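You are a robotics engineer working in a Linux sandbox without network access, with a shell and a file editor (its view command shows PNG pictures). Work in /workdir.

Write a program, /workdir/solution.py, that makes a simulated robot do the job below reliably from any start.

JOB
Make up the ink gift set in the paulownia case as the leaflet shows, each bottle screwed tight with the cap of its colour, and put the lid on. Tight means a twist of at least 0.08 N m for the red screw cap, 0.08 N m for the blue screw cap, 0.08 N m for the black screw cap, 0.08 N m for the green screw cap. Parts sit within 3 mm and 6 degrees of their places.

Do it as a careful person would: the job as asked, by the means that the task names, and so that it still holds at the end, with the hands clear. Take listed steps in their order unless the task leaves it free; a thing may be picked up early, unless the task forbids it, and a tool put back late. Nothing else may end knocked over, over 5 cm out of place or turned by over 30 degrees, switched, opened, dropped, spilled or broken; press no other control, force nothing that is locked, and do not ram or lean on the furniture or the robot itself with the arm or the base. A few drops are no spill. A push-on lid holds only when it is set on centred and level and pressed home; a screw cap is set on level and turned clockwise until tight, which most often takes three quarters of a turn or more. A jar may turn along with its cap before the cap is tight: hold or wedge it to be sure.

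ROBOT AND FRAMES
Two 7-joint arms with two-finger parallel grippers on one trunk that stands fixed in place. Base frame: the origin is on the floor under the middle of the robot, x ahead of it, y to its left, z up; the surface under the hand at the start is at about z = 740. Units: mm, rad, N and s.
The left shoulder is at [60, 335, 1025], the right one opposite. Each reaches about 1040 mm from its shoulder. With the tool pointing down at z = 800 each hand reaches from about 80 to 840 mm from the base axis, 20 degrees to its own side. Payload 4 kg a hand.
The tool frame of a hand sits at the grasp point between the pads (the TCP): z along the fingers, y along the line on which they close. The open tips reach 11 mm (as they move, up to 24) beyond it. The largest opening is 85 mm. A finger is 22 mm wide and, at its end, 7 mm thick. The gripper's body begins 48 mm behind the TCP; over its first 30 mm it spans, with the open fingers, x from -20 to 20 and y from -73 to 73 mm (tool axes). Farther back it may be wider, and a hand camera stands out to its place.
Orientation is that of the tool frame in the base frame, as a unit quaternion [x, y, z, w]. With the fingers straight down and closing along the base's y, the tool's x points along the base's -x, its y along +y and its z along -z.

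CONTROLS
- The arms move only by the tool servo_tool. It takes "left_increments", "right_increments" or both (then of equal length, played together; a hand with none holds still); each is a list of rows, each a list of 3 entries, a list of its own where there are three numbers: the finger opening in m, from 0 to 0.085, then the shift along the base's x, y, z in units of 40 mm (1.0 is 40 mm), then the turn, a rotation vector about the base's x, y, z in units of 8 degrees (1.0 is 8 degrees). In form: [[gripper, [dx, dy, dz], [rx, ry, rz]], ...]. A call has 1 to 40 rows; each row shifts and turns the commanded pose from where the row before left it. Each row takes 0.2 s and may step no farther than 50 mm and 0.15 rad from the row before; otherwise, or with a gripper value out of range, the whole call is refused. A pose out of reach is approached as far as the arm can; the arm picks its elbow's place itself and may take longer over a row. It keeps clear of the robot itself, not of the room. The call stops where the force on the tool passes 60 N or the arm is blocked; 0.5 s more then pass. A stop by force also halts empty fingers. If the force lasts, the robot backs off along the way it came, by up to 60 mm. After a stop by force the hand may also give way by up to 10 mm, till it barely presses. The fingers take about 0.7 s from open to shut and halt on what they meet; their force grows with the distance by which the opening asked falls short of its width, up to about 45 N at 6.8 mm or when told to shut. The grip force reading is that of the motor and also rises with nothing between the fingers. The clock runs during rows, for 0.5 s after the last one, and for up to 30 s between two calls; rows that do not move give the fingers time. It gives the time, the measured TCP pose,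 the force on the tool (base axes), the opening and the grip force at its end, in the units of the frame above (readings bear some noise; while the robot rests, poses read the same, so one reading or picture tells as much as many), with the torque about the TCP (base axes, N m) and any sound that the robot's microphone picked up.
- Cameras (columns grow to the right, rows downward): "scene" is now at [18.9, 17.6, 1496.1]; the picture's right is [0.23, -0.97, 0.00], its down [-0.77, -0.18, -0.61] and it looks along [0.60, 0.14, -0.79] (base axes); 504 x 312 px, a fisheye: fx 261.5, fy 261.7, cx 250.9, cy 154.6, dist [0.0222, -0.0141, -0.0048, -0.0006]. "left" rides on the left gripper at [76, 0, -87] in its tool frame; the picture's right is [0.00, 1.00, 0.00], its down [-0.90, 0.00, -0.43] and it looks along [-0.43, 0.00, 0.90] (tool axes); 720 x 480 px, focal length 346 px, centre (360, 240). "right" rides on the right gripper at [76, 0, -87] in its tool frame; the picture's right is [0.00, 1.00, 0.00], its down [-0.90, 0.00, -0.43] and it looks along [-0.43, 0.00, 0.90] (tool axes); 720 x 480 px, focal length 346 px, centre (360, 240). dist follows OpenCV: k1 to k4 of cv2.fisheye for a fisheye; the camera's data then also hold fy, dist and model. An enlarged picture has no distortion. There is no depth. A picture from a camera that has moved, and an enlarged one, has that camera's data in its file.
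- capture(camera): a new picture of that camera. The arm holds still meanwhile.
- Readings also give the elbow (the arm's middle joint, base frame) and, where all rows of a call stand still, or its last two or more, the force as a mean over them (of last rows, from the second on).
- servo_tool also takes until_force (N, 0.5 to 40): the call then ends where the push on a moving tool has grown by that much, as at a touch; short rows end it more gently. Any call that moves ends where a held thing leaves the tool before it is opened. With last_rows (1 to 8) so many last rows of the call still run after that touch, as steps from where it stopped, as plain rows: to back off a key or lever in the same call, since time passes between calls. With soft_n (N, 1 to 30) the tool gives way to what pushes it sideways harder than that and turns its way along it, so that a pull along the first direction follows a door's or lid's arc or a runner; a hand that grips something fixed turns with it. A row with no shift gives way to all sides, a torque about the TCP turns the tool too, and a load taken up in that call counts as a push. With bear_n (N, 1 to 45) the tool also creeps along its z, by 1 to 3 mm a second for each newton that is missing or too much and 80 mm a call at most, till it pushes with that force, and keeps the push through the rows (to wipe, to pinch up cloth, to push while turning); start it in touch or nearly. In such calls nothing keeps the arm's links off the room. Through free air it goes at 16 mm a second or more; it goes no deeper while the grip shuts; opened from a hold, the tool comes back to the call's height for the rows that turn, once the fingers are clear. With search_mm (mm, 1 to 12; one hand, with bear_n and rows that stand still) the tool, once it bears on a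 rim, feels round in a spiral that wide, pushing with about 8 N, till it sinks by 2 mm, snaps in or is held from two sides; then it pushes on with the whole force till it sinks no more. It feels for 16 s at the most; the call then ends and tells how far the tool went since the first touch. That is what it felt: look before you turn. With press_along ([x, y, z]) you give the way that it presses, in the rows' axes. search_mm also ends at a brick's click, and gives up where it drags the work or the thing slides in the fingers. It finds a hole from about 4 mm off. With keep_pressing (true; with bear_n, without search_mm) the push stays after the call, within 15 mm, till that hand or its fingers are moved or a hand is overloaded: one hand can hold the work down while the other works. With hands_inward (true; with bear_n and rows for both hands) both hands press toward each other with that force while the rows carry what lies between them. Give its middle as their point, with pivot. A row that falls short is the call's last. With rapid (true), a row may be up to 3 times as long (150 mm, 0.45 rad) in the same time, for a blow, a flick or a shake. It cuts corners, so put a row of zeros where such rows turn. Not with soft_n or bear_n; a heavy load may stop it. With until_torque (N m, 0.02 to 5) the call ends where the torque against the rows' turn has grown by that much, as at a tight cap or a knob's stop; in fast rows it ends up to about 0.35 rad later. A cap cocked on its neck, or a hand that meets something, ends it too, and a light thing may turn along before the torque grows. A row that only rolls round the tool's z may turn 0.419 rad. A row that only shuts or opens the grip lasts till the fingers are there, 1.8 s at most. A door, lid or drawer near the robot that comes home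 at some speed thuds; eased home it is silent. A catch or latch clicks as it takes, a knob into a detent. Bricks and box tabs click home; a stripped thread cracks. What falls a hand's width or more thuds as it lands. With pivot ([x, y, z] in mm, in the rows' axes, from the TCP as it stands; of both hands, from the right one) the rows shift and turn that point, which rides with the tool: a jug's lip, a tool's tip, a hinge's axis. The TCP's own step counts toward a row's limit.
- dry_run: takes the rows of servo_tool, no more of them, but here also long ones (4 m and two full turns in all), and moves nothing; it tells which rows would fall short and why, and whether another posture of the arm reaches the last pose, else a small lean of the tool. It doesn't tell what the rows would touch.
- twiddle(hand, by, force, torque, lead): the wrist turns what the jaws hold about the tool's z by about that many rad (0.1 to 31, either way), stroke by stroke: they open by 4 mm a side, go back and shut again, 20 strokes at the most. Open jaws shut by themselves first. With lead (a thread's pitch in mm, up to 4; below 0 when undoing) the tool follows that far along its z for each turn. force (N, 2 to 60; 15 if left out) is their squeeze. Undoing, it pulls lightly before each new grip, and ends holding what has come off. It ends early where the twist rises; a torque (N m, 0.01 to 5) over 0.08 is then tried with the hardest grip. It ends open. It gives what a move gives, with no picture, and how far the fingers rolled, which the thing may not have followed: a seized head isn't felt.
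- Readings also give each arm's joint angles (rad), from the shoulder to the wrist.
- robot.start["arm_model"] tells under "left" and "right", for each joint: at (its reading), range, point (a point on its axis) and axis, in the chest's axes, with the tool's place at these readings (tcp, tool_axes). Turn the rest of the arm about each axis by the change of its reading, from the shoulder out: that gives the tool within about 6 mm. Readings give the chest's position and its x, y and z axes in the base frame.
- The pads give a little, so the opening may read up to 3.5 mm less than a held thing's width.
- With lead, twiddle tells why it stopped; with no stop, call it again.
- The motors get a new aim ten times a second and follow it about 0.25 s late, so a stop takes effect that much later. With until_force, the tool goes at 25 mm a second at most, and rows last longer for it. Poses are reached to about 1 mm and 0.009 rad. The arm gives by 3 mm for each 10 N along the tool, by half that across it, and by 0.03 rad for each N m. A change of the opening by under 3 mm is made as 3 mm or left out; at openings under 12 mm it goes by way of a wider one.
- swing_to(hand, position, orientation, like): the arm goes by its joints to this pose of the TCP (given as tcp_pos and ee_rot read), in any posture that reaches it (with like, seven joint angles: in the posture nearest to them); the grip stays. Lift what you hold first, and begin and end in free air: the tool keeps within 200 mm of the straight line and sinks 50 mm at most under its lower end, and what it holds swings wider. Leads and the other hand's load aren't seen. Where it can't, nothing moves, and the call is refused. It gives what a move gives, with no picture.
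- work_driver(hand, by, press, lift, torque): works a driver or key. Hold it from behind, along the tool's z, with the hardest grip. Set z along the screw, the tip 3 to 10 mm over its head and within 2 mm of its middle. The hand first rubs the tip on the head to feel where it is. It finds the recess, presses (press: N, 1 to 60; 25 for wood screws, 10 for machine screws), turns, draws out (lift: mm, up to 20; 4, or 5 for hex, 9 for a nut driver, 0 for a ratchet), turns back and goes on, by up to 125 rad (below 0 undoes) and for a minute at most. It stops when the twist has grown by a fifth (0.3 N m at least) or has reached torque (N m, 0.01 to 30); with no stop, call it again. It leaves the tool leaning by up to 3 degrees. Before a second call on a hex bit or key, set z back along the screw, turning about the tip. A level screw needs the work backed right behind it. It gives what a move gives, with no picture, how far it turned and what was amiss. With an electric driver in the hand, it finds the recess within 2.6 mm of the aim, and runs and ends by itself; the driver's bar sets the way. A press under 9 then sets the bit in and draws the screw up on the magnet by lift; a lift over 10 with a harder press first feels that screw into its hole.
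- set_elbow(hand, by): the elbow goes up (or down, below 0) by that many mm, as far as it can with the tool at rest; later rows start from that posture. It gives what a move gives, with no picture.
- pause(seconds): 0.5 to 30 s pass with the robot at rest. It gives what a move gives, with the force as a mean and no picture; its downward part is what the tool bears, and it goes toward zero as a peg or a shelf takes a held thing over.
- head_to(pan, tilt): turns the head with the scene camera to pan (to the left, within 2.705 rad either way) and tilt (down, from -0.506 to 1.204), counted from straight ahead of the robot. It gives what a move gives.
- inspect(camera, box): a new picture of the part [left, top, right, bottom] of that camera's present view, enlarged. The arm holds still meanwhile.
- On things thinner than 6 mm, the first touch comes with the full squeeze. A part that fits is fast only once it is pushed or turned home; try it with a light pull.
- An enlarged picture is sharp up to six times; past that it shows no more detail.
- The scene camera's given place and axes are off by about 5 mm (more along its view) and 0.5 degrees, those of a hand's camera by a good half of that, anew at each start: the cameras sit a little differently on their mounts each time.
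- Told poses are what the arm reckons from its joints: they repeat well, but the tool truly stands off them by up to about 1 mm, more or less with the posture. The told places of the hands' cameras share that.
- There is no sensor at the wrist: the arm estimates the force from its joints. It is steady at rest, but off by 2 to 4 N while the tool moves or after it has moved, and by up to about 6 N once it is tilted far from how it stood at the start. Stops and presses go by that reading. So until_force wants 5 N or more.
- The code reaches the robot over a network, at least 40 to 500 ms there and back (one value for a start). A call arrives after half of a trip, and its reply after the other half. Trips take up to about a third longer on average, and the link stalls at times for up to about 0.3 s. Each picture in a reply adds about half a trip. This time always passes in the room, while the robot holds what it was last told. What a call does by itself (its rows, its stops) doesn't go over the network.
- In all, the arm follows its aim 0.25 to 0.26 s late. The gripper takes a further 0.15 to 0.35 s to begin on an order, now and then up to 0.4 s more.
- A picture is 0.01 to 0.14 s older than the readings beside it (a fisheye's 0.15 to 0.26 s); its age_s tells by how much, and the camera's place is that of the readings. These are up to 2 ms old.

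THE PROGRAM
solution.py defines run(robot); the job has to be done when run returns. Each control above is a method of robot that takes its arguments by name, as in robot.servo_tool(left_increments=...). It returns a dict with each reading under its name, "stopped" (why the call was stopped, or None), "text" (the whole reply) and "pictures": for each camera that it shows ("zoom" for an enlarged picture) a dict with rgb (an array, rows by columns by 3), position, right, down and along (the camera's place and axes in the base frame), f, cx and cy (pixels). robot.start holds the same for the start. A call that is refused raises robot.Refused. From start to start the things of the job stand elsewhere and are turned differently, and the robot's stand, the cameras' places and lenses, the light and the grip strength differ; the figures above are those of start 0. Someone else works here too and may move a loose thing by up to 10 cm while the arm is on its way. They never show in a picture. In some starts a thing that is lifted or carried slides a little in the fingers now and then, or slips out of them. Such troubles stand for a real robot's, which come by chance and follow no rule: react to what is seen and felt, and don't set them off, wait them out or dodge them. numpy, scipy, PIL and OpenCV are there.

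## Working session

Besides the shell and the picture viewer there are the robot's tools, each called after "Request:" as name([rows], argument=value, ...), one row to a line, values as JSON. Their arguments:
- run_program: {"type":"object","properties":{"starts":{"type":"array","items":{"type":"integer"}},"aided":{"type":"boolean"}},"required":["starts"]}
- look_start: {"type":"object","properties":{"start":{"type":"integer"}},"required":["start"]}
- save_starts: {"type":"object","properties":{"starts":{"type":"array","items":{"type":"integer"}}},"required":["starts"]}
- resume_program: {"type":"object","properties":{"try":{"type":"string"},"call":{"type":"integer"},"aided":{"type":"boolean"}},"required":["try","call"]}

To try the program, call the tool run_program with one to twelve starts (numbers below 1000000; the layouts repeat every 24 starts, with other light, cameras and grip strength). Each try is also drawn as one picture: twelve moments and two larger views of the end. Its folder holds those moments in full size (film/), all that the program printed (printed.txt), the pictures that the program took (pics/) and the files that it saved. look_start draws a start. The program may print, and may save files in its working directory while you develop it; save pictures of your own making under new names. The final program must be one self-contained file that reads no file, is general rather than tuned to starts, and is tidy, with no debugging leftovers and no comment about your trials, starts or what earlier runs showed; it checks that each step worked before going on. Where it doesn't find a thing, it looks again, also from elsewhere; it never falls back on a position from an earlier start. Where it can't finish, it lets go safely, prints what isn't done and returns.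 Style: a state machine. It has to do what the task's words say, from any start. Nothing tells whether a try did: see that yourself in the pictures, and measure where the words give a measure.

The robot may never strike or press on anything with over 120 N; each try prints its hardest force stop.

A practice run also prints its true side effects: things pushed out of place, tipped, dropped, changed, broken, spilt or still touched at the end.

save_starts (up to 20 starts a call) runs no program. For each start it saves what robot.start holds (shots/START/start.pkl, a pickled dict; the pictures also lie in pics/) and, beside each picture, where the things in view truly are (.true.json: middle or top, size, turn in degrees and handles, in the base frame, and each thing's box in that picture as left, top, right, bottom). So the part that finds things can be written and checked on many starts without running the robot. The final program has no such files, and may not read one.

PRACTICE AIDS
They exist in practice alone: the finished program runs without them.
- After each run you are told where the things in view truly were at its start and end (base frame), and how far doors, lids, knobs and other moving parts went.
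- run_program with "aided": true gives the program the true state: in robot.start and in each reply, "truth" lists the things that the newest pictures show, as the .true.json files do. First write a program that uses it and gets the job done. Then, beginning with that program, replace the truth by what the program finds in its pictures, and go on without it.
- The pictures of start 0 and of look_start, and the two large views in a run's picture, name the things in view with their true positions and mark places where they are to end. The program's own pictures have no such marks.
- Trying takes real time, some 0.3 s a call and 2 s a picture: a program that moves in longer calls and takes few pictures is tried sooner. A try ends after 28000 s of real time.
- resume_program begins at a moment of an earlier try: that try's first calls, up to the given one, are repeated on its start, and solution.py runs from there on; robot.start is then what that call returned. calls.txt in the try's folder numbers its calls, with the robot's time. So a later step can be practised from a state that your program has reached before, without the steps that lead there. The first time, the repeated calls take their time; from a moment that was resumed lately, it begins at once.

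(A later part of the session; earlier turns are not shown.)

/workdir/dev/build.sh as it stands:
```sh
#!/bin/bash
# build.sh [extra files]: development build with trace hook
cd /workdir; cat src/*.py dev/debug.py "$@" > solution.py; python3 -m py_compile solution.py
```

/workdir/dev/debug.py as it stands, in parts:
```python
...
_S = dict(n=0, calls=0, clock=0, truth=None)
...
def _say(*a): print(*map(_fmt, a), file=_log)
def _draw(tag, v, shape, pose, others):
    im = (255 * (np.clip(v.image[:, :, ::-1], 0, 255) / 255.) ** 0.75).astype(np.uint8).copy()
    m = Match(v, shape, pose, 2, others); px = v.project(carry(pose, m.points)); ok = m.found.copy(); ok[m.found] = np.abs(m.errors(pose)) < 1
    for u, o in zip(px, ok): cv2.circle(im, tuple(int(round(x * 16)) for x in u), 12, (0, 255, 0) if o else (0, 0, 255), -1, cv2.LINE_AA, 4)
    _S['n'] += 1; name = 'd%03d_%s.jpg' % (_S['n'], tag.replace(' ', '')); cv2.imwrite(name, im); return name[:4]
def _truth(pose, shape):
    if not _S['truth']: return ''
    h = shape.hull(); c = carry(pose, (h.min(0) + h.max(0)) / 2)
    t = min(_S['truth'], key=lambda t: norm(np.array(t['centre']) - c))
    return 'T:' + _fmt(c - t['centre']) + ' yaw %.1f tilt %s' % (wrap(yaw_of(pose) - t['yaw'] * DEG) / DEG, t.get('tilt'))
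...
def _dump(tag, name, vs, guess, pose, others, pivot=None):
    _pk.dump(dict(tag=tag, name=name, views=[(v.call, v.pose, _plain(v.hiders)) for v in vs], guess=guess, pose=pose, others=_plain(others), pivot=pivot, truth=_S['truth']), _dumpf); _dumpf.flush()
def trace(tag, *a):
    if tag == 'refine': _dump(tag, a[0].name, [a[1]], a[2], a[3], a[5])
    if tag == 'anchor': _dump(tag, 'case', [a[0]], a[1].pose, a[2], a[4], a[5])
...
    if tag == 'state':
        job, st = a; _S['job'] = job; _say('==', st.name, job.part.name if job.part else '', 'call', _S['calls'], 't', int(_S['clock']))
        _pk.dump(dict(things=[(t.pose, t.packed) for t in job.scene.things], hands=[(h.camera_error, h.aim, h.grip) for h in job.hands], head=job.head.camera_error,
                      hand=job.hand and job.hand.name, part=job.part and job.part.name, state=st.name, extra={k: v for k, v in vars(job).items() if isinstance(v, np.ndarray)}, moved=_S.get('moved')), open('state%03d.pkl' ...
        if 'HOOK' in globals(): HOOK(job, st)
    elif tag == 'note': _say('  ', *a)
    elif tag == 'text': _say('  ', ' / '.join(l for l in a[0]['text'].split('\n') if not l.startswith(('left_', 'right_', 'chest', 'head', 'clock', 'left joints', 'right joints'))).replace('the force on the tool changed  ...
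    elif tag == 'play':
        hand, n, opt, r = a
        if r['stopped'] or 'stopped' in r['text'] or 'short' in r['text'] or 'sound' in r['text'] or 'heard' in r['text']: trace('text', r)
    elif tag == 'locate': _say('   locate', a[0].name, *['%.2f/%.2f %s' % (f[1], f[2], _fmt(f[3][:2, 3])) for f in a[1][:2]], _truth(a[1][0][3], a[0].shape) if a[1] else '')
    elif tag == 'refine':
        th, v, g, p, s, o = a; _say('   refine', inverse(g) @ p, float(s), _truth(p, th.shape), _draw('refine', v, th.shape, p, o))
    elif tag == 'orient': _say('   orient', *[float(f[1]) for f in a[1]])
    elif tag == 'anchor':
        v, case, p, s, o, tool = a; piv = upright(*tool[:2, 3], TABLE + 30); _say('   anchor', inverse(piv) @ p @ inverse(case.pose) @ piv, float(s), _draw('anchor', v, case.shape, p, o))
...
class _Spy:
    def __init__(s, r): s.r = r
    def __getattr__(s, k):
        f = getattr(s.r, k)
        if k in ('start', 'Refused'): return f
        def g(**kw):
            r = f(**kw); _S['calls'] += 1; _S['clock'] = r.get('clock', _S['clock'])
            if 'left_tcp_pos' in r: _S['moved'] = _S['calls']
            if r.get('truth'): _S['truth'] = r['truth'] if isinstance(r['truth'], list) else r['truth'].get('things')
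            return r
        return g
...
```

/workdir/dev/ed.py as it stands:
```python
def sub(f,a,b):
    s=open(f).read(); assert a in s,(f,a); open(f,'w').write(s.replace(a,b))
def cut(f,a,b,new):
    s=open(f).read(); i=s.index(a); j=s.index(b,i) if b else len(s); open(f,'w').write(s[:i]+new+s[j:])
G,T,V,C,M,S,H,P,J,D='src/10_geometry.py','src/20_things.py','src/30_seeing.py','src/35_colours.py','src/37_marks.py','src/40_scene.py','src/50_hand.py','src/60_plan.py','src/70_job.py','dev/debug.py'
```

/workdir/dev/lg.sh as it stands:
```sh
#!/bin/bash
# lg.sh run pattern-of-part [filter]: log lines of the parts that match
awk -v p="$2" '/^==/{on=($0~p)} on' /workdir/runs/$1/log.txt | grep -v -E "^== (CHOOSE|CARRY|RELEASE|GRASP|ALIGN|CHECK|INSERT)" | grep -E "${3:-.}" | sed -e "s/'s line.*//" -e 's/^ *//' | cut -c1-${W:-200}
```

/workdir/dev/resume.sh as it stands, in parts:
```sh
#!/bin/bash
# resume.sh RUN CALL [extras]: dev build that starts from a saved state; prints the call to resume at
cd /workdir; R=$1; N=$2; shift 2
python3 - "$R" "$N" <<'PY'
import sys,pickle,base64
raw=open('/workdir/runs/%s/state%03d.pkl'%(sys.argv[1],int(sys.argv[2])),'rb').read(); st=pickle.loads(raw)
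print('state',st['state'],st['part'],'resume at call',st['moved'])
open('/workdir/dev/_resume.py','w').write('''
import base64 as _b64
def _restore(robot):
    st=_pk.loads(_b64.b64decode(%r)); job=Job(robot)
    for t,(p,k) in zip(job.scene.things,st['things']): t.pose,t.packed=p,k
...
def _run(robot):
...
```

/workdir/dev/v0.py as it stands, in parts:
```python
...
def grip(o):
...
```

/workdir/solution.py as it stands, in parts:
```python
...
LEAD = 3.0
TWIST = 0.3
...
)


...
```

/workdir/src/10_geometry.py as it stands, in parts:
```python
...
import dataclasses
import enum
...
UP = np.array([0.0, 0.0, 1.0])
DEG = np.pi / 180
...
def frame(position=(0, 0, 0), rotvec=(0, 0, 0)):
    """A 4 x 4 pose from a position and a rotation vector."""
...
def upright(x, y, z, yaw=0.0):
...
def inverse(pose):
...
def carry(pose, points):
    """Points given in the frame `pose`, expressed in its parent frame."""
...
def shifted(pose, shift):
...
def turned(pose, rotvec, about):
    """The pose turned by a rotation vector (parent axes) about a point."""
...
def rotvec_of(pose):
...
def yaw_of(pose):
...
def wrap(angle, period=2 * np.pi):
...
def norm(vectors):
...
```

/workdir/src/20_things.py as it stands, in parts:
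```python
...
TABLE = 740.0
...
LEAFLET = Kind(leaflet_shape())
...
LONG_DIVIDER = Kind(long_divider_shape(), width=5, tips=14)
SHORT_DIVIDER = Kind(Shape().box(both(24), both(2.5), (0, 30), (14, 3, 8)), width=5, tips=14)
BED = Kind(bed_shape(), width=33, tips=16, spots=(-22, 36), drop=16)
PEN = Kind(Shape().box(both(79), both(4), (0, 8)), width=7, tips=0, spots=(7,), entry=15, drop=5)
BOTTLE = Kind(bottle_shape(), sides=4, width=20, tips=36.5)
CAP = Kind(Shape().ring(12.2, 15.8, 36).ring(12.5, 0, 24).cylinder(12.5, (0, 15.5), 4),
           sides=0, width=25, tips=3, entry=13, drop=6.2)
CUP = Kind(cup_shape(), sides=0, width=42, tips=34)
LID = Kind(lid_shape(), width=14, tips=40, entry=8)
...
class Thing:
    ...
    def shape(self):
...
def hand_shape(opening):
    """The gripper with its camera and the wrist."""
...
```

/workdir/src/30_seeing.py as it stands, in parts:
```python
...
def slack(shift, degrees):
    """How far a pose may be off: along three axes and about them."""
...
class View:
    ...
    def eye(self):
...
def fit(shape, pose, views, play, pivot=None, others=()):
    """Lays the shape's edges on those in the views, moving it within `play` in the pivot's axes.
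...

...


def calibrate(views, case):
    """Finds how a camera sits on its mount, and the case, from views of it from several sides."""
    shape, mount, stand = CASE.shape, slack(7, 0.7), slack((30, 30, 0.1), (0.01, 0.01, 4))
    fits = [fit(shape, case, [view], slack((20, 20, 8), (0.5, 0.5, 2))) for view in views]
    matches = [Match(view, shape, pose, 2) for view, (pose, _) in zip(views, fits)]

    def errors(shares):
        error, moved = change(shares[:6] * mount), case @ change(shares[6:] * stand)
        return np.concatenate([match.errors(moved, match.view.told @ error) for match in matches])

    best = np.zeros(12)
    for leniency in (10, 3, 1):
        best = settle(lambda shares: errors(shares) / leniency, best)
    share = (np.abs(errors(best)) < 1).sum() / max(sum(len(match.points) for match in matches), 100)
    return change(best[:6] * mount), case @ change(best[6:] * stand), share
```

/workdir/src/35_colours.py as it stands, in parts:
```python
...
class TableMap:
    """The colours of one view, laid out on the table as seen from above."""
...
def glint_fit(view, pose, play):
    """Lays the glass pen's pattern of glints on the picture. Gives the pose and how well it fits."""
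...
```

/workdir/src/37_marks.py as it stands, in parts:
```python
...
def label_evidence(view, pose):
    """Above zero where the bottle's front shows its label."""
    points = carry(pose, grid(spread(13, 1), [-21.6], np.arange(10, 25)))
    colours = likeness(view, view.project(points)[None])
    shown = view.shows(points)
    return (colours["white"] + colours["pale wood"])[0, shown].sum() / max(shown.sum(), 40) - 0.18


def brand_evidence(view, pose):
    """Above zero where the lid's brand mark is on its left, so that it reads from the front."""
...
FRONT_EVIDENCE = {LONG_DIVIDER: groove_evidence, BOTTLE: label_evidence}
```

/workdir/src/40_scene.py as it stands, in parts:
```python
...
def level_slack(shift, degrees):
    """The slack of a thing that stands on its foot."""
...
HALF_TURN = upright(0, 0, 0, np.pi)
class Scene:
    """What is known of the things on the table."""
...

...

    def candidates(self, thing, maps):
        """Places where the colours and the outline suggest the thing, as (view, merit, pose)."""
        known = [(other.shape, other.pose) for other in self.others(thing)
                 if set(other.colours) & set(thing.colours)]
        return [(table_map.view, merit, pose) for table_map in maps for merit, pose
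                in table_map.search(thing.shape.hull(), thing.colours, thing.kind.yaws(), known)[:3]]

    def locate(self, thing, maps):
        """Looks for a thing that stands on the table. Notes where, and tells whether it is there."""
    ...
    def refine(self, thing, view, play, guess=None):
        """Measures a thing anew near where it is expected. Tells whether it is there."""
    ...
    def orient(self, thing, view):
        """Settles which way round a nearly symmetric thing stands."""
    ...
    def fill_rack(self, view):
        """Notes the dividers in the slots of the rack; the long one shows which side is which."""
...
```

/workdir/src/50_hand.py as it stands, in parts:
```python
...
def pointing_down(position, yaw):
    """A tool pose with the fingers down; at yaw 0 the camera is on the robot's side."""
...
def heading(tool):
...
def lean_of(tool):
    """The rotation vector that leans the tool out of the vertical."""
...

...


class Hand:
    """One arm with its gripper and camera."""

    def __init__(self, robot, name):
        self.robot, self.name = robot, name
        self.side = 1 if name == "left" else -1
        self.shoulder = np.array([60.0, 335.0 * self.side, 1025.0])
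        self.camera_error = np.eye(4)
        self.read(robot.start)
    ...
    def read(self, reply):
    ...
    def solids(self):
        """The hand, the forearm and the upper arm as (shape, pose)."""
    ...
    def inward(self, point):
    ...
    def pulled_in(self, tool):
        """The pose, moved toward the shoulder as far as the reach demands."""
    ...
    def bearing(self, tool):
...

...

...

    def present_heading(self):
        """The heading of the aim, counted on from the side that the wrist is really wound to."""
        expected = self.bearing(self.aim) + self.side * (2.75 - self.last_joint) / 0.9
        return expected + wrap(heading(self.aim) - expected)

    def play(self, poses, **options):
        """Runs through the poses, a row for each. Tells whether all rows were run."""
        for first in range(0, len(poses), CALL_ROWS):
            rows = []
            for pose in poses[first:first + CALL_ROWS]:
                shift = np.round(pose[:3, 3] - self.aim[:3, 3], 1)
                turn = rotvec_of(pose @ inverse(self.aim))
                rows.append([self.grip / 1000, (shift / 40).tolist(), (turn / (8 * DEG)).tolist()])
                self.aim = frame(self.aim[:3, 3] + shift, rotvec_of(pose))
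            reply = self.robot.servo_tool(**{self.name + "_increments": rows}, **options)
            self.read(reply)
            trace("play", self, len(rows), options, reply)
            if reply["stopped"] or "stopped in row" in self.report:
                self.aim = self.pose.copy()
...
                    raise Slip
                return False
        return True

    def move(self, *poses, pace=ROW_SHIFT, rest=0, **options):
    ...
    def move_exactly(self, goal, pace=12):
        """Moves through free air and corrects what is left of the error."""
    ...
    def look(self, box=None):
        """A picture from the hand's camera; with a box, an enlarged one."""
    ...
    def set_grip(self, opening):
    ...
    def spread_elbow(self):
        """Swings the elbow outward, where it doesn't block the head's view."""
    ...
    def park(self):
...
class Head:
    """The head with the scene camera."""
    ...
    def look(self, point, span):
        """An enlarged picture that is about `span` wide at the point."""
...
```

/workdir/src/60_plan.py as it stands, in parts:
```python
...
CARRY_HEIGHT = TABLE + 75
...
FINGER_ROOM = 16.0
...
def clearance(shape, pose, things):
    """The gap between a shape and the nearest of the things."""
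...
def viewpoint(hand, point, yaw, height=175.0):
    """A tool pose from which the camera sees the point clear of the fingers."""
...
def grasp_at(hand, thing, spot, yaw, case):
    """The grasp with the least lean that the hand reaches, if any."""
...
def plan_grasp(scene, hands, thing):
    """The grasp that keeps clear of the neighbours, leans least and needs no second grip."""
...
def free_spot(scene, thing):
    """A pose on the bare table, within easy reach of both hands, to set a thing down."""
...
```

```bash
cd /workdir
cat > src/70_job.py <<'EOF'
# ---------------------------------------------------------------- the job

State = enum.Enum("State", "SURVEY CALIBRATE CHOOSE SEARCH FIND GRASP STAGE PRESENT ALIGN INSERT "
                           "SCREW REGRIP RELEASE CHECK PRESS RECOVER GIVE_UP FINISH DONE")
PATIENCE = 8
HOVER = 10.0
LEAD = 3.0
TWIST = 0.3


class Job:
    """The state machine. Each state is a method that returns the next state."""

    def __init__(self, robot):
        self.robot = robot
        self.hands = [Hand(robot, "left"), Hand(robot, "right")]
        self.head = Head(robot, self.hands)
        self.scene = Scene()
        self.visits = collections.Counter()
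        self.hand = None    # the working hand; the other one is parked
        self.part = None    # the part whose turn it is
        self.hold = None    # its pose in the tool frame while it is held
        self.target = None  # its place in the case, as the working hand reckons it

    def run(self, state=State.SURVEY):
        while state is not State.DONE:
            self.visits[state] += 1
            if self.visits[state] > PATIENCE:
                state = State.GIVE_UP
            trace("state", self, state)
            try:
                state = getattr(self, state.name.lower())()
            except Slip:
                state = State.RECOVER

    # ------------------------------------------------------------ states

    def survey(self):
        for hand in sorted(self.hands, key=lambda hand: hand.side * hand.pose[1, 3]):
            hand.park()
        view = self.head.look(np.array([570, 0, TABLE]), 720)
        if not self.scene.locate(self.scene.case, [TableMap(view)]):
            return State.GIVE_UP
        self.scene.orient(self.scene.case, view)
        return State.CALIBRATE

    def calibrate(self):
        case = self.scene.case
        for hand in self.hands[::-1]:
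            self.use(hand)
            views = []
            for yaw in np.arange(4) * 90 * DEG * hand.side:
                self.travel(viewpoint(hand, case.position, yaw, 150))
                hand.spread_elbow()
                views.append(hand.look())
            hand.camera_error, case.pose, share = calibrate(views, case.pose)
            trace("note", "calibrated", hand.camera_error, case.pose, share)
        view = self.head.look(case.position, 330)
        seen, share = fit(case.shape, case.pose, [view], slack((22, 22, 8), (0.5, 0.5, 1.5)))
        self.head.camera_error = inverse(view.told) @ case.pose @ inverse(seen) @ view.pose
        trace("note", "head", self.head.camera_error, share)
        self.use(None)
        maps = self.overview()
        self.scene.survey(maps)
        self.scene.fill_rack(maps[0].view)
        return State.CHOOSE

    def choose(self):
        self.visits.clear()
        self.part = next((part for part in self.scene.parts if not part.packed), None)
        return State.FIND if self.part else State.FINISH

    def search(self):
        self.use(None)
        stand = self.scene.rest if self.part.kind is PEN else self.part
        return State.FIND if self.scene.locate(stand, self.overview()) else State.GIVE_UP

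    def find(self):
        scene, part = self.scene, self.part
        stand = scene.rest if part.kind is PEN else part
        if stand.pose is None:
            return State.SEARCH
        self.use(min(self.hands, key=lambda hand: norm(hand.shoulder - stand.position)))
        hand = self.hand
        hand.grip = 85.0
        yaw = hand.bearing(pointing_down(stand.position, 0)) + hand.side * 0.3
        if stand.kind.sides == 2:
            yaw += wrap(yaw_of(stand.pose) + np.pi / 2 - yaw, np.pi)
        self.travel(viewpoint(hand, stand.position, yaw))
        hand.spread_elbow()
        view = hand.look()
        if part.kind.width < 6:
            found = scene.refine(part, view, level_slack(8, 3))
        else:
            found = scene.locate(stand, [TableMap(view)])
        if not found:
            return State.SEARCH
        if part.kind is BED:
            scene.orient(part, view)
        if part.kind is LID:
            trace("note", "brand", brand_evidence(view, part.pose))
            if brand_evidence(view, part.pose) < 0:
                part.pose = part.pose @ HALF_TURN
        if part.kind is PEN:
            fits = [glint_fit(view, stand.pose @ turn @ frame((9, 0, 13)), slack((1, 1, 0), 0.6))
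                    for turn in (np.eye(4), HALF_TURN)]
            trace("orient", part, fits)
            part.pose = stand.pose @ (np.eye(4) if fits[0][1] > fits[1][1] else HALF_TURN) @ frame((9, 0, 13))
        return State.GRASP

    def grasp(self):
        scene, part = self.scene, self.part
        grasp = plan_grasp(scene, self.hands, part)
        if grasp is None:
            return State.GIVE_UP
        trace("note", "grasp", grasp.hand.name, grasp.tool[:3, 3], heading(grasp.tool) / DEG,
              lean_of(grasp.tool) @ grasp.tool[:3, :3] / DEG, grasp.direct)
        self.use(grasp.hand)
        if not self.take(grasp):
            return State.FIND
        self.hand.move(shifted(self.hand.aim, 20 * UP), pace=8)
        return State.PRESENT if grasp.direct else State.STAGE

    def stage(self):
        hand, part = self.hand, self.part
        spot = free_spot(self.scene, part)
        tool = spot @ inverse(self.hold)
        self.travel(shifted(tool, 20 * UP))
        hand.move(shifted(tool, -6 * UP), pace=3, until_force=7)
        part.pose = spot
        trace("note", "staged", hand.pose @ self.hold, hand.force)
        self.let_go(FINGER_ROOM)
        return State.FIND

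    def present(self):
        """Holds the part over the case with its front to the head's camera, and measures the grip."""
        part, hand = self.part, self.hand
        self.target = self.scene.case.pose @ part.place
        wanted = {SHORT_DIVIDER: np.pi, BOTTLE: np.pi, CAP: np.pi, CUP: np.pi}.get(part.kind)
        if wanted is not None:
            turn = wanted - heading(self.tool_at(0))
            if part.kind.sides:
                turn -= wrap(turn, 2 * np.pi / part.kind.sides)
            self.hold = self.hold @ upright(0, 0, 0, -turn)
        if part.kind is SHORT_DIVIDER:
            self.target = self.target @ upright(0, 0, 0, -hand.side * 90 * DEG)
        tried = []
        for _ in range(part.kind.sides or 1):
            self.travel(self.tool_at(part.kind.entry + HOVER + 10))
            view = self.sight(SLIDES)
            if part.kind not in FRONT_EVIDENCE:
                return State.ALIGN
            evidence = FRONT_EVIDENCE[part.kind](view, hand.pose @ self.hold)
            trace("note", "front", float(evidence))
            if evidence > 0:
                return State.ALIGN
            tried.append((evidence, self.hold))
            self.hold = self.hold @ upright(0, 0, 0, 2 * np.pi / part.kind.sides)
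        self.hold = max(tried, key=lambda trial: trial[0])[1]
        return State.ALIGN

    def align(self):
        part, hand = self.part, self.hand
        goal = self.tool_at(part.kind.entry + HOVER)
        if abs(wrap(heading(goal) - heading(hand.aim))) > 0.5:
            self.travel(goal)
        else:
            hand.move(goal, pace=12, rest=2)
        self.sight(SLIDES[:1 if part.kind is SHORT_DIVIDER else 3])
        return State.INSERT

    def insert(self):
        part, hand = self.part, self.hand
        drop = part.kind.drop
        if self.enter():
            if part.kind is CAP:
                return State.SCREW
            hand.move(self.tool_at(drop or -3), pace=6, until_force=15)
            self.where("down")
            if part.kind is LID or drop + 2.5 < self.height() < part.kind.entry - 15:
                self.bear(28)
                self.where("pushed")
                self.bear(0)
            if self.height() < drop + 4:
                return State.RELEASE
        hand.move(shifted(hand.pose, (part.kind.entry + HOVER - self.height()) * UP), pace=4)
        return State.PRESENT

    def screw(self):
        """Turns the cap as far as the wrist goes, pressing it down so that the case stays put.

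        It is tight once the twist stops the hand time and again, or the pads slide down on it.
        """
        hand, signs = self.hand, 0
        while signs < 3 and hand.room_clockwise() > 0.3:
            if hand.pose[2, 3] - hand.aim[2, 3] < 12:
                self.bear(15)
            axis, level = (hand.aim @ self.hold)[:3, 3], hand.pose[2, 3]
            angles = np.arange(0.07, min(0.6, hand.room_clockwise() - 0.1), 0.07)
            free = hand.play([shifted(turned(hand.aim, -angle * UP, axis), -angle / (2 * np.pi) * LEAD * UP)
                              for angle in angles], until_torque=TWIST)
            slid = level - hand.pose[2, 3] > 1.3
            signs = signs + 2 if slid else 0 if free else signs + 1
            trace("turn", free, level - hand.pose[2, 3], hand, signs)
        self.bear(0)
        self.let_go(10)
        return State.CHECK if signs >= 3 else State.REGRIP

    def regrip(self):
        """Winds the wrist back and takes the cap anew."""
        hand, part = self.hand, self.part
        yaw = hand.wound_back(pointing_down(part.position, 0))
        grasp = grasp_at(hand, part, 0, yaw - yaw_of(part.pose), self.scene.case.pose)
        return State.SCREW if self.take(grasp) else State.CHECK

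    def release(self):
        self.let_go(8)
        return State.CHECK

    def check(self):
        part, hand, scene = self.part, self.hand, self.scene
        hand.grip = 85.0
        self.travel(viewpoint(hand, self.target[:3, 3], np.pi, 150))
        views = self.views()
        if part.kind is not LID:
            self.anchor(views)
        if part.kind is not PEN:
            others = scene.solids(part)
            fits = []
            for guess, play in ((self.target, slack(1, 1.5)), (shifted(self.target, 8 * UP), slack((3, 3, 12), (2, 6, 3)))):
                fits.append(fit(part.shape, guess, views, play, others=others))
                trace("seated", views, part, self.target, *fits[-1], others)
        part.pose, part.packed = scene.case.pose @ part.place, True
        return State.CHOOSE

    def recover(self):
        hand = self.hand
        fell = hand.pose @ self.hold
        trace("note", "SLIP", fell)
        self.hold = None
        hand.grip = 85.0
        self.travel(viewpoint(hand, fell[:3, 3], heading(hand.aim)))
        hand.look()
        self.head.look(fell[:3, 3], 400)
        trace("truth")
        return State.FIND

    def give_up(self):
        print("Not done:", ", ".join(part.name for part in self.scene.parts if not part.packed))
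        return State.FINISH

    def finish(self):
        self.use(None)
        return State.DONE

    # ------------------------------------------------------------ moving

    def use(self, hand):
        if self.hand not in (None, hand):
            self.hand.park()
        self.hand = hand

    def travel(self, goal):
        """Takes the working hand to the goal, over the things and round the leaflet."""
        hand = self.hand
        bodies = [(hand_shape(hand.grip), np.eye(4))]
        if self.hold is not None:
            bodies.append((self.part.shape, self.hold))
        below = max(pose[2, 3] - carry(pose @ offset, shape.hull())[:, 2].min()
                    for pose in (hand.aim, goal) for shape, offset in bodies)
        leaflet = [thing for thing in self.scene.others() if thing.kind is LEAFLET]
        for detour in (0, 60, 120, 180):
            route = hand.route(goal, CARRY_HEIGHT + below, detour)
            if all(clearance(shape, pose @ offset, leaflet) > 15
                   for pose in route[1:-2] for shape, offset in bodies):
                break
        return hand.move(*route, rest=2)

    def take(self, grasp):
        """Looks at the part once more from just above, and grips it. Tells whether it is held."""
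        hand, part, planned = self.hand, self.part, self.part.pose
        hand.grip = part.kind.width + FINGER_ROOM
        depth = part.shape.hull()[:, 2].max() - part.kind.tips
        self.travel(hand.pulled_in(grasp.tool @ frame((0, 0, -depth - 30))))
        view = hand.look()
        if part.kind is not PEN and not self.scene.refine(part, view, level_slack(3, 2)):
            return False
        tool = part.pose @ inverse(planned) @ grasp.tool
        hand.move_exactly(tool @ frame((0, 0, -depth - 3)))
        if hand.move(tool, pace=8, rest=2, until_force=12):
            hand.set_grip(max(0.0, part.kind.width - 7))
            trace("note", "closed", hand.opening, hand.force, inverse(hand.pose) @ tool)
            if -3.5 < hand.opening - part.kind.width < 1.5:
                off = inverse(hand.pose) @ tool
                self.hold = frame(off[:3, 3] * (1, 0, 1), rotvec_of(off) * (0, 1, 0)) @ grasp.hold
                return True
        self.let_go(FINGER_ROOM)
        return False

    def let_go(self, room):
        hand = self.hand
        if self.hold is not None:
            self.part.pose, self.hold = hand.pose @ self.hold, None
        hand.set_grip(self.part.kind.width + room)
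        hand.move(hand.aim @ frame((0, 0, -25)), pace=12)

    def bear(self, depth):
        """Aims that far below where the tool is held up; the arm's give makes 1.2 N of each mm."""
        hand = self.hand
        deeper = depth - (hand.pose[2, 3] - hand.aim[2, 3])
        hand.move(shifted(hand.aim, deeper * (hand.inward(hand.aim[:3, 3]) / 15 - UP)), pace=4, rest=2)

    def tool_at(self, height):
        return shifted(self.target, height * UP) @ inverse(self.hold)

    def height(self):
        """How far the highest corner of the held part is above where it belongs."""
        hull = self.part.shape.hull()
        return (carry(inverse(self.target) @ self.hand.pose @ self.hold, hull) - hull)[:, 2].max()

    def wiggle(self, tool, radius):
        """Rubs the part round in small circles, turning it a little to and fro."""
        poses = []
        twist = radius / max(norm(self.part.shape.hull()[:, :2]).max(), 40)
        for angle in np.arange(16) * np.pi / 4:
            pose = shifted(tool, radius * np.array([np.cos(angle), np.sin(angle), 0]))
            poses.append(turned(pose, UP * twist * np.sin(1.5 * angle), pose[:3, 3]))
        self.hand.play(poses + [tool] * 3)

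    def where(self, tag):
        hand = self.hand
        trace("note", tag, self.height(), inverse(self.target) @ hand.pose @ self.hold, hand.force, hand.torque)

    def enter(self):
        """Lowers the part in small dips until it is well in, wiggling where it is held up."""
        part, hand = self.part, self.hand
        entry, long = part.kind.entry, part.kind in (LONG_DIVIDER, BED, LID)
        hand.move_exactly(self.tool_at(entry + 3), 5)
        radii = iter((0.9, 1.2, 0.9, 1.6, 1.2))
        enough = max(entry - 6, part.kind.drop + 2.5)
        while self.height() > enough:
            goal = max(min(self.height(), entry) - 3.5, part.kind.drop)
            hand.move(self.tool_at(goal), pace=2, rest=2)
            if long:
                self.sight(SLIDES[:2])
            self.where("dip")
            if self.height() > max(goal + 1.5, enough):
                radius = next(radii, None)
                if radius is None:
                    return False
                self.wiggle(self.tool_at(self.height() - 2.5), radius)
                if long:
                    self.sight(SLIDES[:2])
                self.where("wiggled")
        return True

    # ------------------------------------------------------------ measuring

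    def overview(self):
        return [TableMap(self.head.look(np.array([570, y, TABLE]), 720)) for y in (350, -350, 0)]

    def views(self):
        return self.hand.look(), self.head.look(self.scene.case.position + 30 * UP, 300)

    def anchor(self, views, held=()):
        """Measures the case with the hand's camera, and sets the head's view by it."""
        near, far = views
        case, hand = self.scene.case, self.hand
        others = [*self.scene.solids(case, self.part), *held]
        here, share = fit(case.shape, case.pose, [near], slack((6, 6, 1.5), (0.2, 0.2, 3)), hand.pose, others)
        trace("anchor", near, case, here, share, others, hand.pose)
        register(far, case.shape, here, others)
        self.target = here @ self.part.place
        self.scene.move_case(here)

    def sight(self, slides):
        """Measures the case and the held part together, with the hand's camera and the head's."""
        part, hand, scene = self.part, self.hand, self.scene
        pose, pads = hand.pose @ self.hold, hand.pose @ frame((0, 0, 15))
        near, far = views = self.views()
        others = scene.solids(part)
        if part.kind is not LID:
            self.anchor(views, [(part.shape, pose)])
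        if part.kind is not PEN:
            fits = []
            for doubt, play in slides:
                play = play * (1, 1, 1, 1, 1, 1 if part.kind is BOTTLE else 0.1)
                seen, share = fit(part.shape, pose, views[:1 if part.kind is LID else 2], play, pads, others)
                trace("inhand", views, part, pose, seen, share, others, pads)
                fits.append((seen, share - doubt))
            pose = max(fits, key=lambda result: result[1])[0]
            self.hold = inverse(hand.pose) @ pose
        if part.kind is LID:
            register(far, part.shape, pose, others)
            others = [*scene.solids(part, scene.case), (part.shape, pose)]
            here, share = fit(scene.case.shape, scene.case.pose, [far], level_slack(4, 1.5), others=others)
            trace("anchor", far, scene.case, here, share, others, hand.pose)
            self.target = here @ part.place
            scene.move_case(here)
        return far


def run(robot):
    Job(robot).run()
EOF
python3 - <<'EOF'
exec(open('dev/ed.py').read())
sub(G,"import dataclasses","import collections\nimport dataclasses")
sub(J,"TWIST = 0.3\n","""TWIST = 0.3
SLIDES = (  # how far a part may have slid in the fingers, and by how much better that has to fit
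    (0.0, slack((0.8, 1, 0.7), (0.3, 0.3, 2))),
    (0.06, slack((6, 1, 6), (0.3, 5, 6))),
    (0.12, slack((10, 1, 10), (0.3, 25, 10))),
)
""")
sub(V,"def calibrate(views, case):",'''def register(view, shape, pose, others):
    """Corrects the place of a view's camera by a thing whose pose is known."""
    seen, share = fit(shape, pose, [view], slack((3, 3, 1.5), 0.15), others=others)
    trace("note", "register", inverse(pose) @ seen, float(share))
    view.pose = pose @ inverse(seen) @ view.pose


def calibrate(views, case):''')
sub(S,"    def candidates(self, thing, maps):",'''    def move_case(self, pose):
        """Notes where the case now stands, with all that is packed in it."""
        self.case.pose = upright(*pose[:2, 3], TABLE, yaw_of(pose))
        for part in self.parts:
            if part.packed:
                part.pose = self.case.pose @ part.place

    def candidates(self, thing, maps):''')
sub(H,"class Hand:",'''class Slip(Exception):
    """What the hand held has left the fingers."""


class Hand:''')
sub(H,"""                self.aim = self.pose.copy()
                return False""","""                self.aim = self.pose.copy()
                if "left the tool" in self.report:
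                    raise Slip
                return False""")
sub(H,"    def present_heading(self):",'''    def room_clockwise(self):
        """How far the hand can still turn clockwise, as seen from above."""
        return self.present_heading() - self.wound_back(self.aim) + 350 * DEG

    def wound_back(self, tool):
        """The heading from which the hand can turn clockwise the farthest."""
        return self.bearing(tool) + (170 + self.side * 172) * DEG

    def present_heading(self):''')
sub(M,"max(shown.sum(), 40) - 0.4","max(shown.sum(), 40) - 0.18")
sub(D,"    if tag == 'inhand': _dump(tag, a[1].name, a[0], a[1].pose, a[2], a[4], a[5])","    if tag in ('inhand', 'seated'): _dump(tag, a[1].name, a[0], a[2], a[3], a[5], *a[6:])")
cut(D,"    elif tag == 'inhand':","class _Spy","""    elif tag in ('inhand', 'seated'):
        vs, part, g, p, s, o = a[:6]; pads = a[6] if tag == 'inhand' else g
        _say('   ' + tag, inverse(pads) @ p @ inverse(g) @ pads, float(s), _truth(p, part.shape), [_draw(tag, v, part.shape, p, o) for v in vs][0])
    elif tag == 'turn':
        free, sunk, h, signs = a
        if signs or sunk > 0.9: _say('   turn', free, float(sunk), float(h.room_clockwise()), h.pose[:3, 3], h.force[2], h.torque[2], signs)
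    elif tag == 'truth':
        job = _S['job']; key = job.part.name.rstrip(' 1234').split()
        for t in _S['truth'] or []:
            if all(k in t['name'] for k in key): _say('   TRUTH', t['name'], t['centre'], t['yaw'], t.get('tilt'))
""")
EOF
dev/build.sh
```

```text
(no output)
```

Request:
run_program(starts=[0,1,2,3,4,5], aided=true)

```text
start 0: the program ran to its end; ended at 1404 s after 786 calls; force stops 0; side effects: none; picture: runs/016_start0/film.png
truly, at the start (base frame, mm): long divider middle [711.0, 288.0, 763.0], turned -97.0 degrees; short divider middle [677.0, 383.0, 763.0], turned -7.0 degrees; short divider middle [664.0, 264.0, 763.0], turned -7.0 degrees; short divider middle [657.0, 204.0, 763.0], turned -7.0 degrees; square red ink bottle middle [543.0, 312.0, 765.0], turned -92.0 degrees; square blue ink bottle middle [396.0, -108.0, 765.0], turned 178.0 degrees; square black ink bottle middle [660.0, 82.0, 765.0], turned 67.0 degrees; square green ink bottle middle [418.0, 340.0, 765.0], turned -108.0 degrees; porcelain rinse cup middle [408.0, -222.0, 764.0], turned 169.0 degrees; flocked pen bed middle [558.0, -406.0, 752.0], turned -138.0 degrees; gift glass pen middle [701.0, -34.0, 757.0], turned -127.0 degrees; paulownia case lid middle [835.0, -385.0, 766.0], turned 68.0 degrees; red screw cap middle [369.0, -385.0, 748.0], turned -126.0 degrees; blue screw cap middle [439.0, 87.0, 748.0], turned -161.0 degrees; black screw cap middle [678.0, -159.0, 748.0], turned 72.0 degrees; green screw cap middle [726.0, -198.0, 748.0], turned -172.0 degrees
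truly, at the end (base frame, mm): long divider middle [569.0, -61.0, 760.0], turned -89.0 degrees; short divider middle [543.0, 12.0, 760.0], turned 1.0 degrees; short divider middle [544.0, -37.0, 760.0], turned 1.0 degrees; short divider middle [545.0, -85.0, 760.0], turned 1.0 degrees; short divider middle [546.0, -135.0, 760.0], turned 1.0 degrees; square red ink bottle middle [543.0, 37.0, 770.0], turned -88.0 degrees; square blue ink bottle middle [544.0, -12.0, 770.0], turned -89.0 degrees; square black ink bottle middle [545.0, -61.0, 770.0], turned -88.0 degrees; square green ink bottle middle [545.0, -109.0, 770.0], turned -89.0 degrees; porcelain rinse cup middle [547.0, -160.0, 769.0], turned 3.0 degrees; flocked pen bed middle [590.0, -61.0, 757.0], turned -89.0 degrees; gift glass pen middle [589.0, -61.0, 767.0], turned -89.0 degrees; paulownia case lid middle [810.0, -379.0, 766.0], turned 74.0 degrees; red screw cap middle [543.0, 37.0, 791.0], turned 100.0 degrees; blue screw cap middle [544.0, -12.0, 791.0], turned 21.0 degrees; black screw cap middle [545.0, -61.0, 791.0], turned -93.0 degrees
Not done: lid

start 1: the program ran to its end; ended at 1292 s after 736 calls; force stops 0; side effects: none; picture: runs/016_start1/film.png
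truly, at the start (base frame, mm): long divider middle [728.0, 176.0, 763.0], turned -92.0 degrees; short divider middle [687.0, 268.0, 763.0], turned -2.0 degrees; short divider middle [685.0, 208.0, 763.0], turned -2.0 degrees; short divider middle [683.0, 148.0, 763.0], turned -2.0 degrees; short divider middle [682.0, 88.0, 763.0], turned -2.0 degrees; square red ink bottle middle [509.0, 182.0, 765.0], turned 111.0 degrees; square blue ink bottle middle [573.0, 325.0, 765.0], turned 19.0 degrees; square black ink bottle middle [433.0, 422.0, 765.0], turned -115.0 degrees; square green ink bottle middle [692.0, 401.0, 765.0], turned 130.0 degrees; porcelain rinse cup middle [369.0, -119.0, 764.0], turned -15.0 degrees; flocked pen bed middle [581.0, -364.0, 752.0], turned -88.0 degrees; gift glass pen middle [680.0, -150.0, 757.0], turned -79.0 degrees; paulownia case lid middle [728.0, -389.0, 766.0], turned -70.0 degrees; red screw cap middle [428.0, -61.0, 748.0], turned -61.0 degrees; blue screw cap middle [465.0, -275.0, 748.0], turned -73.0 degrees; black screw cap middle [474.0, -418.0, 748.0], turned 140.0 degrees
truly, at the end (base frame, mm): long divider middle [556.0, -44.0, 760.0], turned -96.0 degrees; short divider middle [539.0, 32.0, 760.0], turned -7.0 degrees; short divider middle [534.0, -17.0, 760.0], turned -7.0 degrees; short divider middle [528.0, -65.0, 760.0], turned -6.0 degrees; short divider middle [523.0, -114.0, 760.0], turned -7.0 degrees; square red ink bottle middle [542.0, 56.0, 770.0], turned -96.0 degrees; square blue ink bottle middle [537.0, 7.0, 770.0], turned -97.0 degrees; square black ink bottle middle [531.0, -41.0, 770.0], turned -97.0 degrees; square green ink bottle middle [525.0, -89.0, 770.0], turned -96.0 degrees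; porcelain rinse cup middle [520.0, -139.0, 769.0], turned 165.0 degrees; flocked pen bed middle [575.0, -45.0, 757.0], turned -97.0 degrees; gift glass pen middle [574.0, -47.0, 767.0], turned -97.0 degrees; paulownia case lid middle [724.0, -390.0, 766.0], turned -71.0 degrees; red screw cap middle [542.0, 56.0, 791.0], turned 112.0 degrees; blue screw cap middle [537.0, 7.0, 791.0], turned 146.0 degrees; black screw cap middle [531.0, -41.0, 793.0], turned -112.0 degrees
Not done: lid

start 2: the program ran to its end; ended at 1507 s after 801 calls; force stops 0; side effects: none; picture: runs/016_start2/film.png
truly, at the start (base frame, mm): long divider middle [683.0, 353.0, 763.0], turned -82.0 degrees; short divider middle [627.0, 436.0, 763.0], turned 8.0 degrees; short divider middle [635.0, 376.0, 763.0], turned 8.0 degrees; short divider middle [644.0, 317.0, 763.0], turned 8.0 degrees; short divider middle [652.0, 257.0, 763.0], turned 8.0 degrees; square red ink bottle middle [420.0, -70.0, 765.0], turned 100.0 degrees; square blue ink bottle middle [422.0, 357.0, 765.0], turned 86.0 degrees; square black ink bottle middle [513.0, 544.0, 765.0], turned -130.0 degrees; square green ink bottle middle [525.0, 421.0, 765.0], turned -3.0 degrees; porcelain rinse cup middle [748.0, -45.0, 764.0], turned 109.0 degrees; flocked pen bed middle [432.0, -192.0, 752.0], turned 165.0 degrees; gift glass pen middle [696.0, 86.0, 757.0], turned -96.0 degrees; paulownia case lid middle [770.0, -347.0, 766.0], turned -16.0 degrees; red screw cap middle [381.0, -363.0, 748.0], turned -21.0 degrees; blue screw cap middle [599.0, -121.0, 748.0], turned -126.0 degrees; black screw cap middle [423.0, -273.0, 748.0], turned 47.0 degrees
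truly, at the end (base frame, mm): long divider middle [565.0, 61.0, 760.0], turned -96.0 degrees; short divider middle [548.0, 136.0, 760.0], turned -6.0 degrees; short divider middle [543.0, 87.0, 760.0], turned -6.0 degrees; short divider middle [538.0, 39.0, 760.0], turned -6.0 degrees; short divider middle [533.0, -10.0, 760.0], turned -5.0 degrees; square red ink bottle middle [550.0, 160.0, 770.0], turned -96.0 degrees; square blue ink bottle middle [546.0, 112.0, 770.0], turned -96.0 degrees; square black ink bottle middle [539.0, 64.0, 770.0], turned -96.0 degrees; square green ink bottle middle [535.0, 15.0, 770.0], turned -96.0 degrees; porcelain rinse cup middle [530.0, -34.0, 769.0], turned -57.0 degrees; flocked pen bed middle [585.0, 58.0, 757.0], turned -96.0 degrees; gift glass pen middle [585.0, 57.0, 767.0], turned -96.0 degrees; paulownia case lid middle [770.0, -346.0, 766.0], turned -16.0 degrees; red screw cap middle [550.0, 160.0, 791.0], turned -160.0 degrees; blue screw cap middle [546.0, 112.0, 791.0], turned 95.0 degrees; black screw cap middle [539.0, 64.0, 792.0], turned 6.0 degrees
Not done: lid

start 3: the program ran to its end; ended at 1358 s after 729 calls; force stops 0; side effects: none; picture: runs/016_start3/film.png
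truly, at the start (base frame, mm): long divider middle [801.0, 239.0, 763.0], turned -96.0 degrees; short divider middle [766.0, 333.0, 763.0], turned -6.0 degrees; short divider middle [760.0, 274.0, 763.0], turned -6.0 degrees; short divider middle [754.0, 214.0, 763.0], turned -6.0 degrees; short divider middle [748.0, 154.0, 763.0], turned -6.0 degrees; square red ink bottle middle [403.0, 37.0, 765.0], turned 176.0 degrees; square blue ink bottle middle [555.0, 184.0, 765.0], turned 93.0 degrees; square black ink bottle middle [467.0, 437.0, 765.0], turned 165.0 degrees; square green ink bottle middle [663.0, 166.0, 765.0], turned 16.0 degrees; porcelain rinse cup middle [606.0, -339.0, 764.0], turned -6.0 degrees; flocked pen bed middle [546.0, -518.0, 752.0], turned 156.0 degrees; gift glass pen middle [723.0, 10.0, 757.0], turned -95.0 degrees; paulownia case lid middle [762.0, -345.0, 766.0], turned 95.0 degrees; red screw cap middle [461.0, 11.0, 748.0], turned -52.0 degrees; blue screw cap middle [482.0, -115.0, 748.0], turned -21.0 degrees; black screw cap middle [479.0, -284.0, 748.0], turned -118.0 degrees
truly, at the end (base frame, mm): long divider middle [621.0, -50.0, 760.0], turned -90.0 degrees; short divider middle [596.0, 24.0, 760.0], turned 1.0 degrees; short divider middle [596.0, -25.0, 760.0], turned 1.0 degrees; short divider middle [597.0, -74.0, 760.0], turned 1.0 degrees; short divider middle [596.0, -123.0, 760.0], turned 0.0 degrees; square red ink bottle middle [596.0, 48.0, 770.0], turned -89.0 degrees; square blue ink bottle middle [596.0, -1.0, 770.0], turned -88.0 degrees; square black ink bottle middle [597.0, -49.0, 770.0], turned -89.0 degrees; square green ink bottle middle [597.0, -98.0, 770.0], turned -89.0 degrees; porcelain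 rinse cup middle [597.0, -149.0, 769.0], turned -155.0 degrees; flocked pen bed middle [641.0, -50.0, 757.0], turned -90.0 degrees; gift glass pen middle [640.0, -50.0, 767.0], turned -89.0 degrees; paulownia case lid middle [764.0, -345.0, 766.0], turned 95.0 degrees; red screw cap middle [596.0, 48.0, 791.0], turned 127.0 degrees; blue screw cap middle [596.0, -1.0, 791.0], turned 163.0 degrees; black screw cap middle [595.0, -46.0, 799.0], turned 50.0 degrees
Not done: lid

start 4: the program ran to its end; ended at 1334 s after 788 calls; force stops 0; side effects: none; picture: runs/016_start4/film.png
truly, at the start (base frame, mm): long divider middle [737.0, 286.0, 763.0], turned -77.0 degrees; short divider middle [674.0, 364.0, 763.0], turned 13.0 degrees; short divider middle [687.0, 305.0, 763.0], turned 13.0 degrees; short divider middle [700.0, 247.0, 763.0], turned 13.0 degrees; short divider middle [714.0, 188.0, 763.0], turned 13.0 degrees; square red ink bottle middle [413.0, -111.0, 765.0], turned 156.0 degrees; square blue ink bottle middle [301.0, 266.0, 765.0], turned 81.0 degrees; square black ink bottle middle [497.0, 355.0, 765.0], turned 74.0 degrees; square green ink bottle middle [539.0, 505.0, 765.0], turned 30.0 degrees; porcelain rinse cup middle [535.0, -367.0, 764.0], turned 108.0 degrees; flocked pen bed middle [634.0, -455.0, 752.0], turned -3.0 degrees; gift glass pen middle [642.0, -36.0, 757.0], turned -86.0 degrees; paulownia case lid middle [728.0, -346.0, 766.0], turned -2.0 degrees; red screw cap middle [497.0, -286.0, 748.0], turned -9.0 degrees; blue screw cap middle [723.0, -17.0, 748.0], turned 25.0 degrees; black screw cap middle [434.0, -494.0, 748.0], turned 148.0 degrees
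truly, at the end (base frame, mm): long divider middle [553.0, -50.0, 760.0], turned -89.0 degrees; short divider middle [527.0, 22.0, 760.0], turned 1.0 degrees; short divider middle [528.0, -26.0, 760.0], turned 1.0 degrees; short divider middle [528.0, -75.0, 760.0], turned 1.0 degrees; short divider middle [528.0, -124.0, 760.0], turned 0.0 degrees; square red ink bottle middle [526.0, 46.0, 770.0], turned -89.0 degrees; square blue ink bottle middle [528.0, -2.0, 770.0], turned -89.0 degrees; square black ink bottle middle [528.0, -50.0, 770.0], turned -89.0 degrees; square green ink bottle middle [528.0, -99.0, 770.0], turned -89.0 degrees; porcelain rinse cup middle [529.0, -148.0, 769.0], turned -27.0 degrees; flocked pen bed middle [572.0, -50.0, 757.0], turned -90.0 degrees; gift glass pen middle [572.0, -51.0, 767.0], turned -90.0 degrees; paulownia case lid middle [729.0, -343.0, 766.0], turned -6.0 degrees; red screw cap middle [526.0, 46.0, 791.0], turned -159.0 degrees; blue screw cap middle [528.0, -2.0, 792.0], turned -4.0 degrees; black screw cap middle [528.0, -50.0, 796.0], turned -144.0 degrees
Not done: lid

start 5: the program ran to its end; ended at 1473 s after 777 calls; force stops 0; side effects: none; picture: runs/016_start5/film.png
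truly, at the start (base frame, mm): long divider middle [714.0, 395.0, 763.0], turned -95.0 degrees; short divider middle [678.0, 489.0, 763.0], turned -5.0 degrees; short divider middle [672.0, 429.0, 763.0], turned -5.0 degrees; short divider middle [667.0, 369.0, 763.0], turned -5.0 degrees; short divider middle [662.0, 309.0, 763.0], turned -5.0 degrees; square red ink bottle middle [439.0, 92.0, 765.0], turned 157.0 degrees; square blue ink bottle middle [759.0, 73.0, 765.0], turned -60.0 degrees; square black ink bottle middle [564.0, 325.0, 765.0], turned -66.0 degrees; square green ink bottle middle [526.0, 411.0, 765.0], turned -169.0 degrees; porcelain rinse cup middle [304.0, 18.0, 764.0], turned -47.0 degrees; flocked pen bed middle [442.0, -216.0, 752.0], turned -151.0 degrees; gift glass pen middle [682.0, 69.0, 757.0], turned -88.0 degrees; paulownia case lid middle [778.0, -240.0, 766.0], turned -15.0 degrees; red screw cap middle [440.0, -371.0, 748.0], turned 154.0 degrees; blue screw cap middle [690.0, -66.0, 748.0], turned -81.0 degrees; black screw cap middle [559.0, -83.0, 748.0], turned 85.0 degrees
truly, at the end (base frame, mm): long divider middle [559.0, 109.0, 760.0], turned -92.0 degrees; short divider middle [537.0, 183.0, 760.0], turned -2.0 degrees; short divider middle [535.0, 135.0, 760.0], turned -1.0 degrees; short divider middle [533.0, 86.0, 760.0], turned -1.0 degrees; short divider middle [531.0, 36.0, 760.0], turned -1.0 degrees; square red ink bottle middle [537.0, 208.0, 770.0], turned -93.0 degrees; square blue ink bottle middle [536.0, 159.0, 770.0], turned -91.0 degrees; square black ink bottle middle [534.0, 111.0, 770.0], turned -91.0 degrees; square green ink bottle middle [533.0, 62.0, 770.0], turned -91.0 degrees;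 porcelain rinse cup middle [530.0, 11.0, 769.0], turned 148.0 degrees; flocked pen bed middle [579.0, 108.0, 757.0], turned -92.0 degrees; gift glass pen middle [578.0, 107.0, 767.0], turned -92.0 degrees; paulownia case lid middle [779.0, -238.0, 766.0], turned -16.0 degrees; red screw cap middle [537.0, 208.0, 793.0], turned -108.0 degrees; blue screw cap middle [536.0, 159.0, 792.0], turned -122.0 degrees; black screw cap middle [534.0, 111.0, 792.0], turned -63.0 degrees
Not done: lid
```

```bash
cd /workdir; W=150 dev/lg.sh 016_start1 'lid' | head -14; for s in 0 1 2 3 4 5; do echo start $s; grep -B1 -A2 "SLIP" runs/016_start$s/log.txt | grep -v -E "^--|^== FIND" | cut -c1-120 | head -9; done
```

```text
== FIND lid call 661 t 1151
locate lid 0.69/0.92 [727.5 -389.9] 0.40/0.32 [691.3 -288.0] T:[-0.47 -0.91 -0.50] yaw 179.5 tilt 0
brand 0.746407
grasp right [727.5 -389.9 803.5] 109.52 [0.01 0.01 -0.00] True
refine [0.91 -0.06 0.08 0.01 0.00 -0.15] 0.71 T:[-0.71 -0.03 -0.42] yaw 179.4 tilt 0 d359
closed 16.00 [-2.10 -0.80 2.10] [0.38 -0.39 0.89 -0.03 0.17 0.00]
== FIND lid call 670 t 1170
locate lid 0.70/0.86 [727.0 -390.0] 0.41/0.29 [690.6 -287.5] T:[-0.02 -0.99 -0.34] yaw 179.4 tilt 0
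brand 0.7509443
grasp right [727.0 -390.0 803.7] 109.43 [0.01 0.01 0.00] True
refine [-2.09 -0.09 -0.21 -0.00 -0.00 -0.01] 0.75 T:[0.76 -2.93 -0.55] yaw 179.4 tilt 0 d360
closed 16.00 [-1.90 -1.40 2.60] [-0.46 -0.11 0.72 0.33 0.06 -0.21]
== FIND lid call 679 t 1186
locate lid 0.69/0.90 [726.8 -390.2] 0.40/0.32 [690.9 -288.3] T:[-0.18 -1.17 -0.46] yaw -179.6 tilt 0
start 0
start 1
start 2
start 3
start 4
start 5
```

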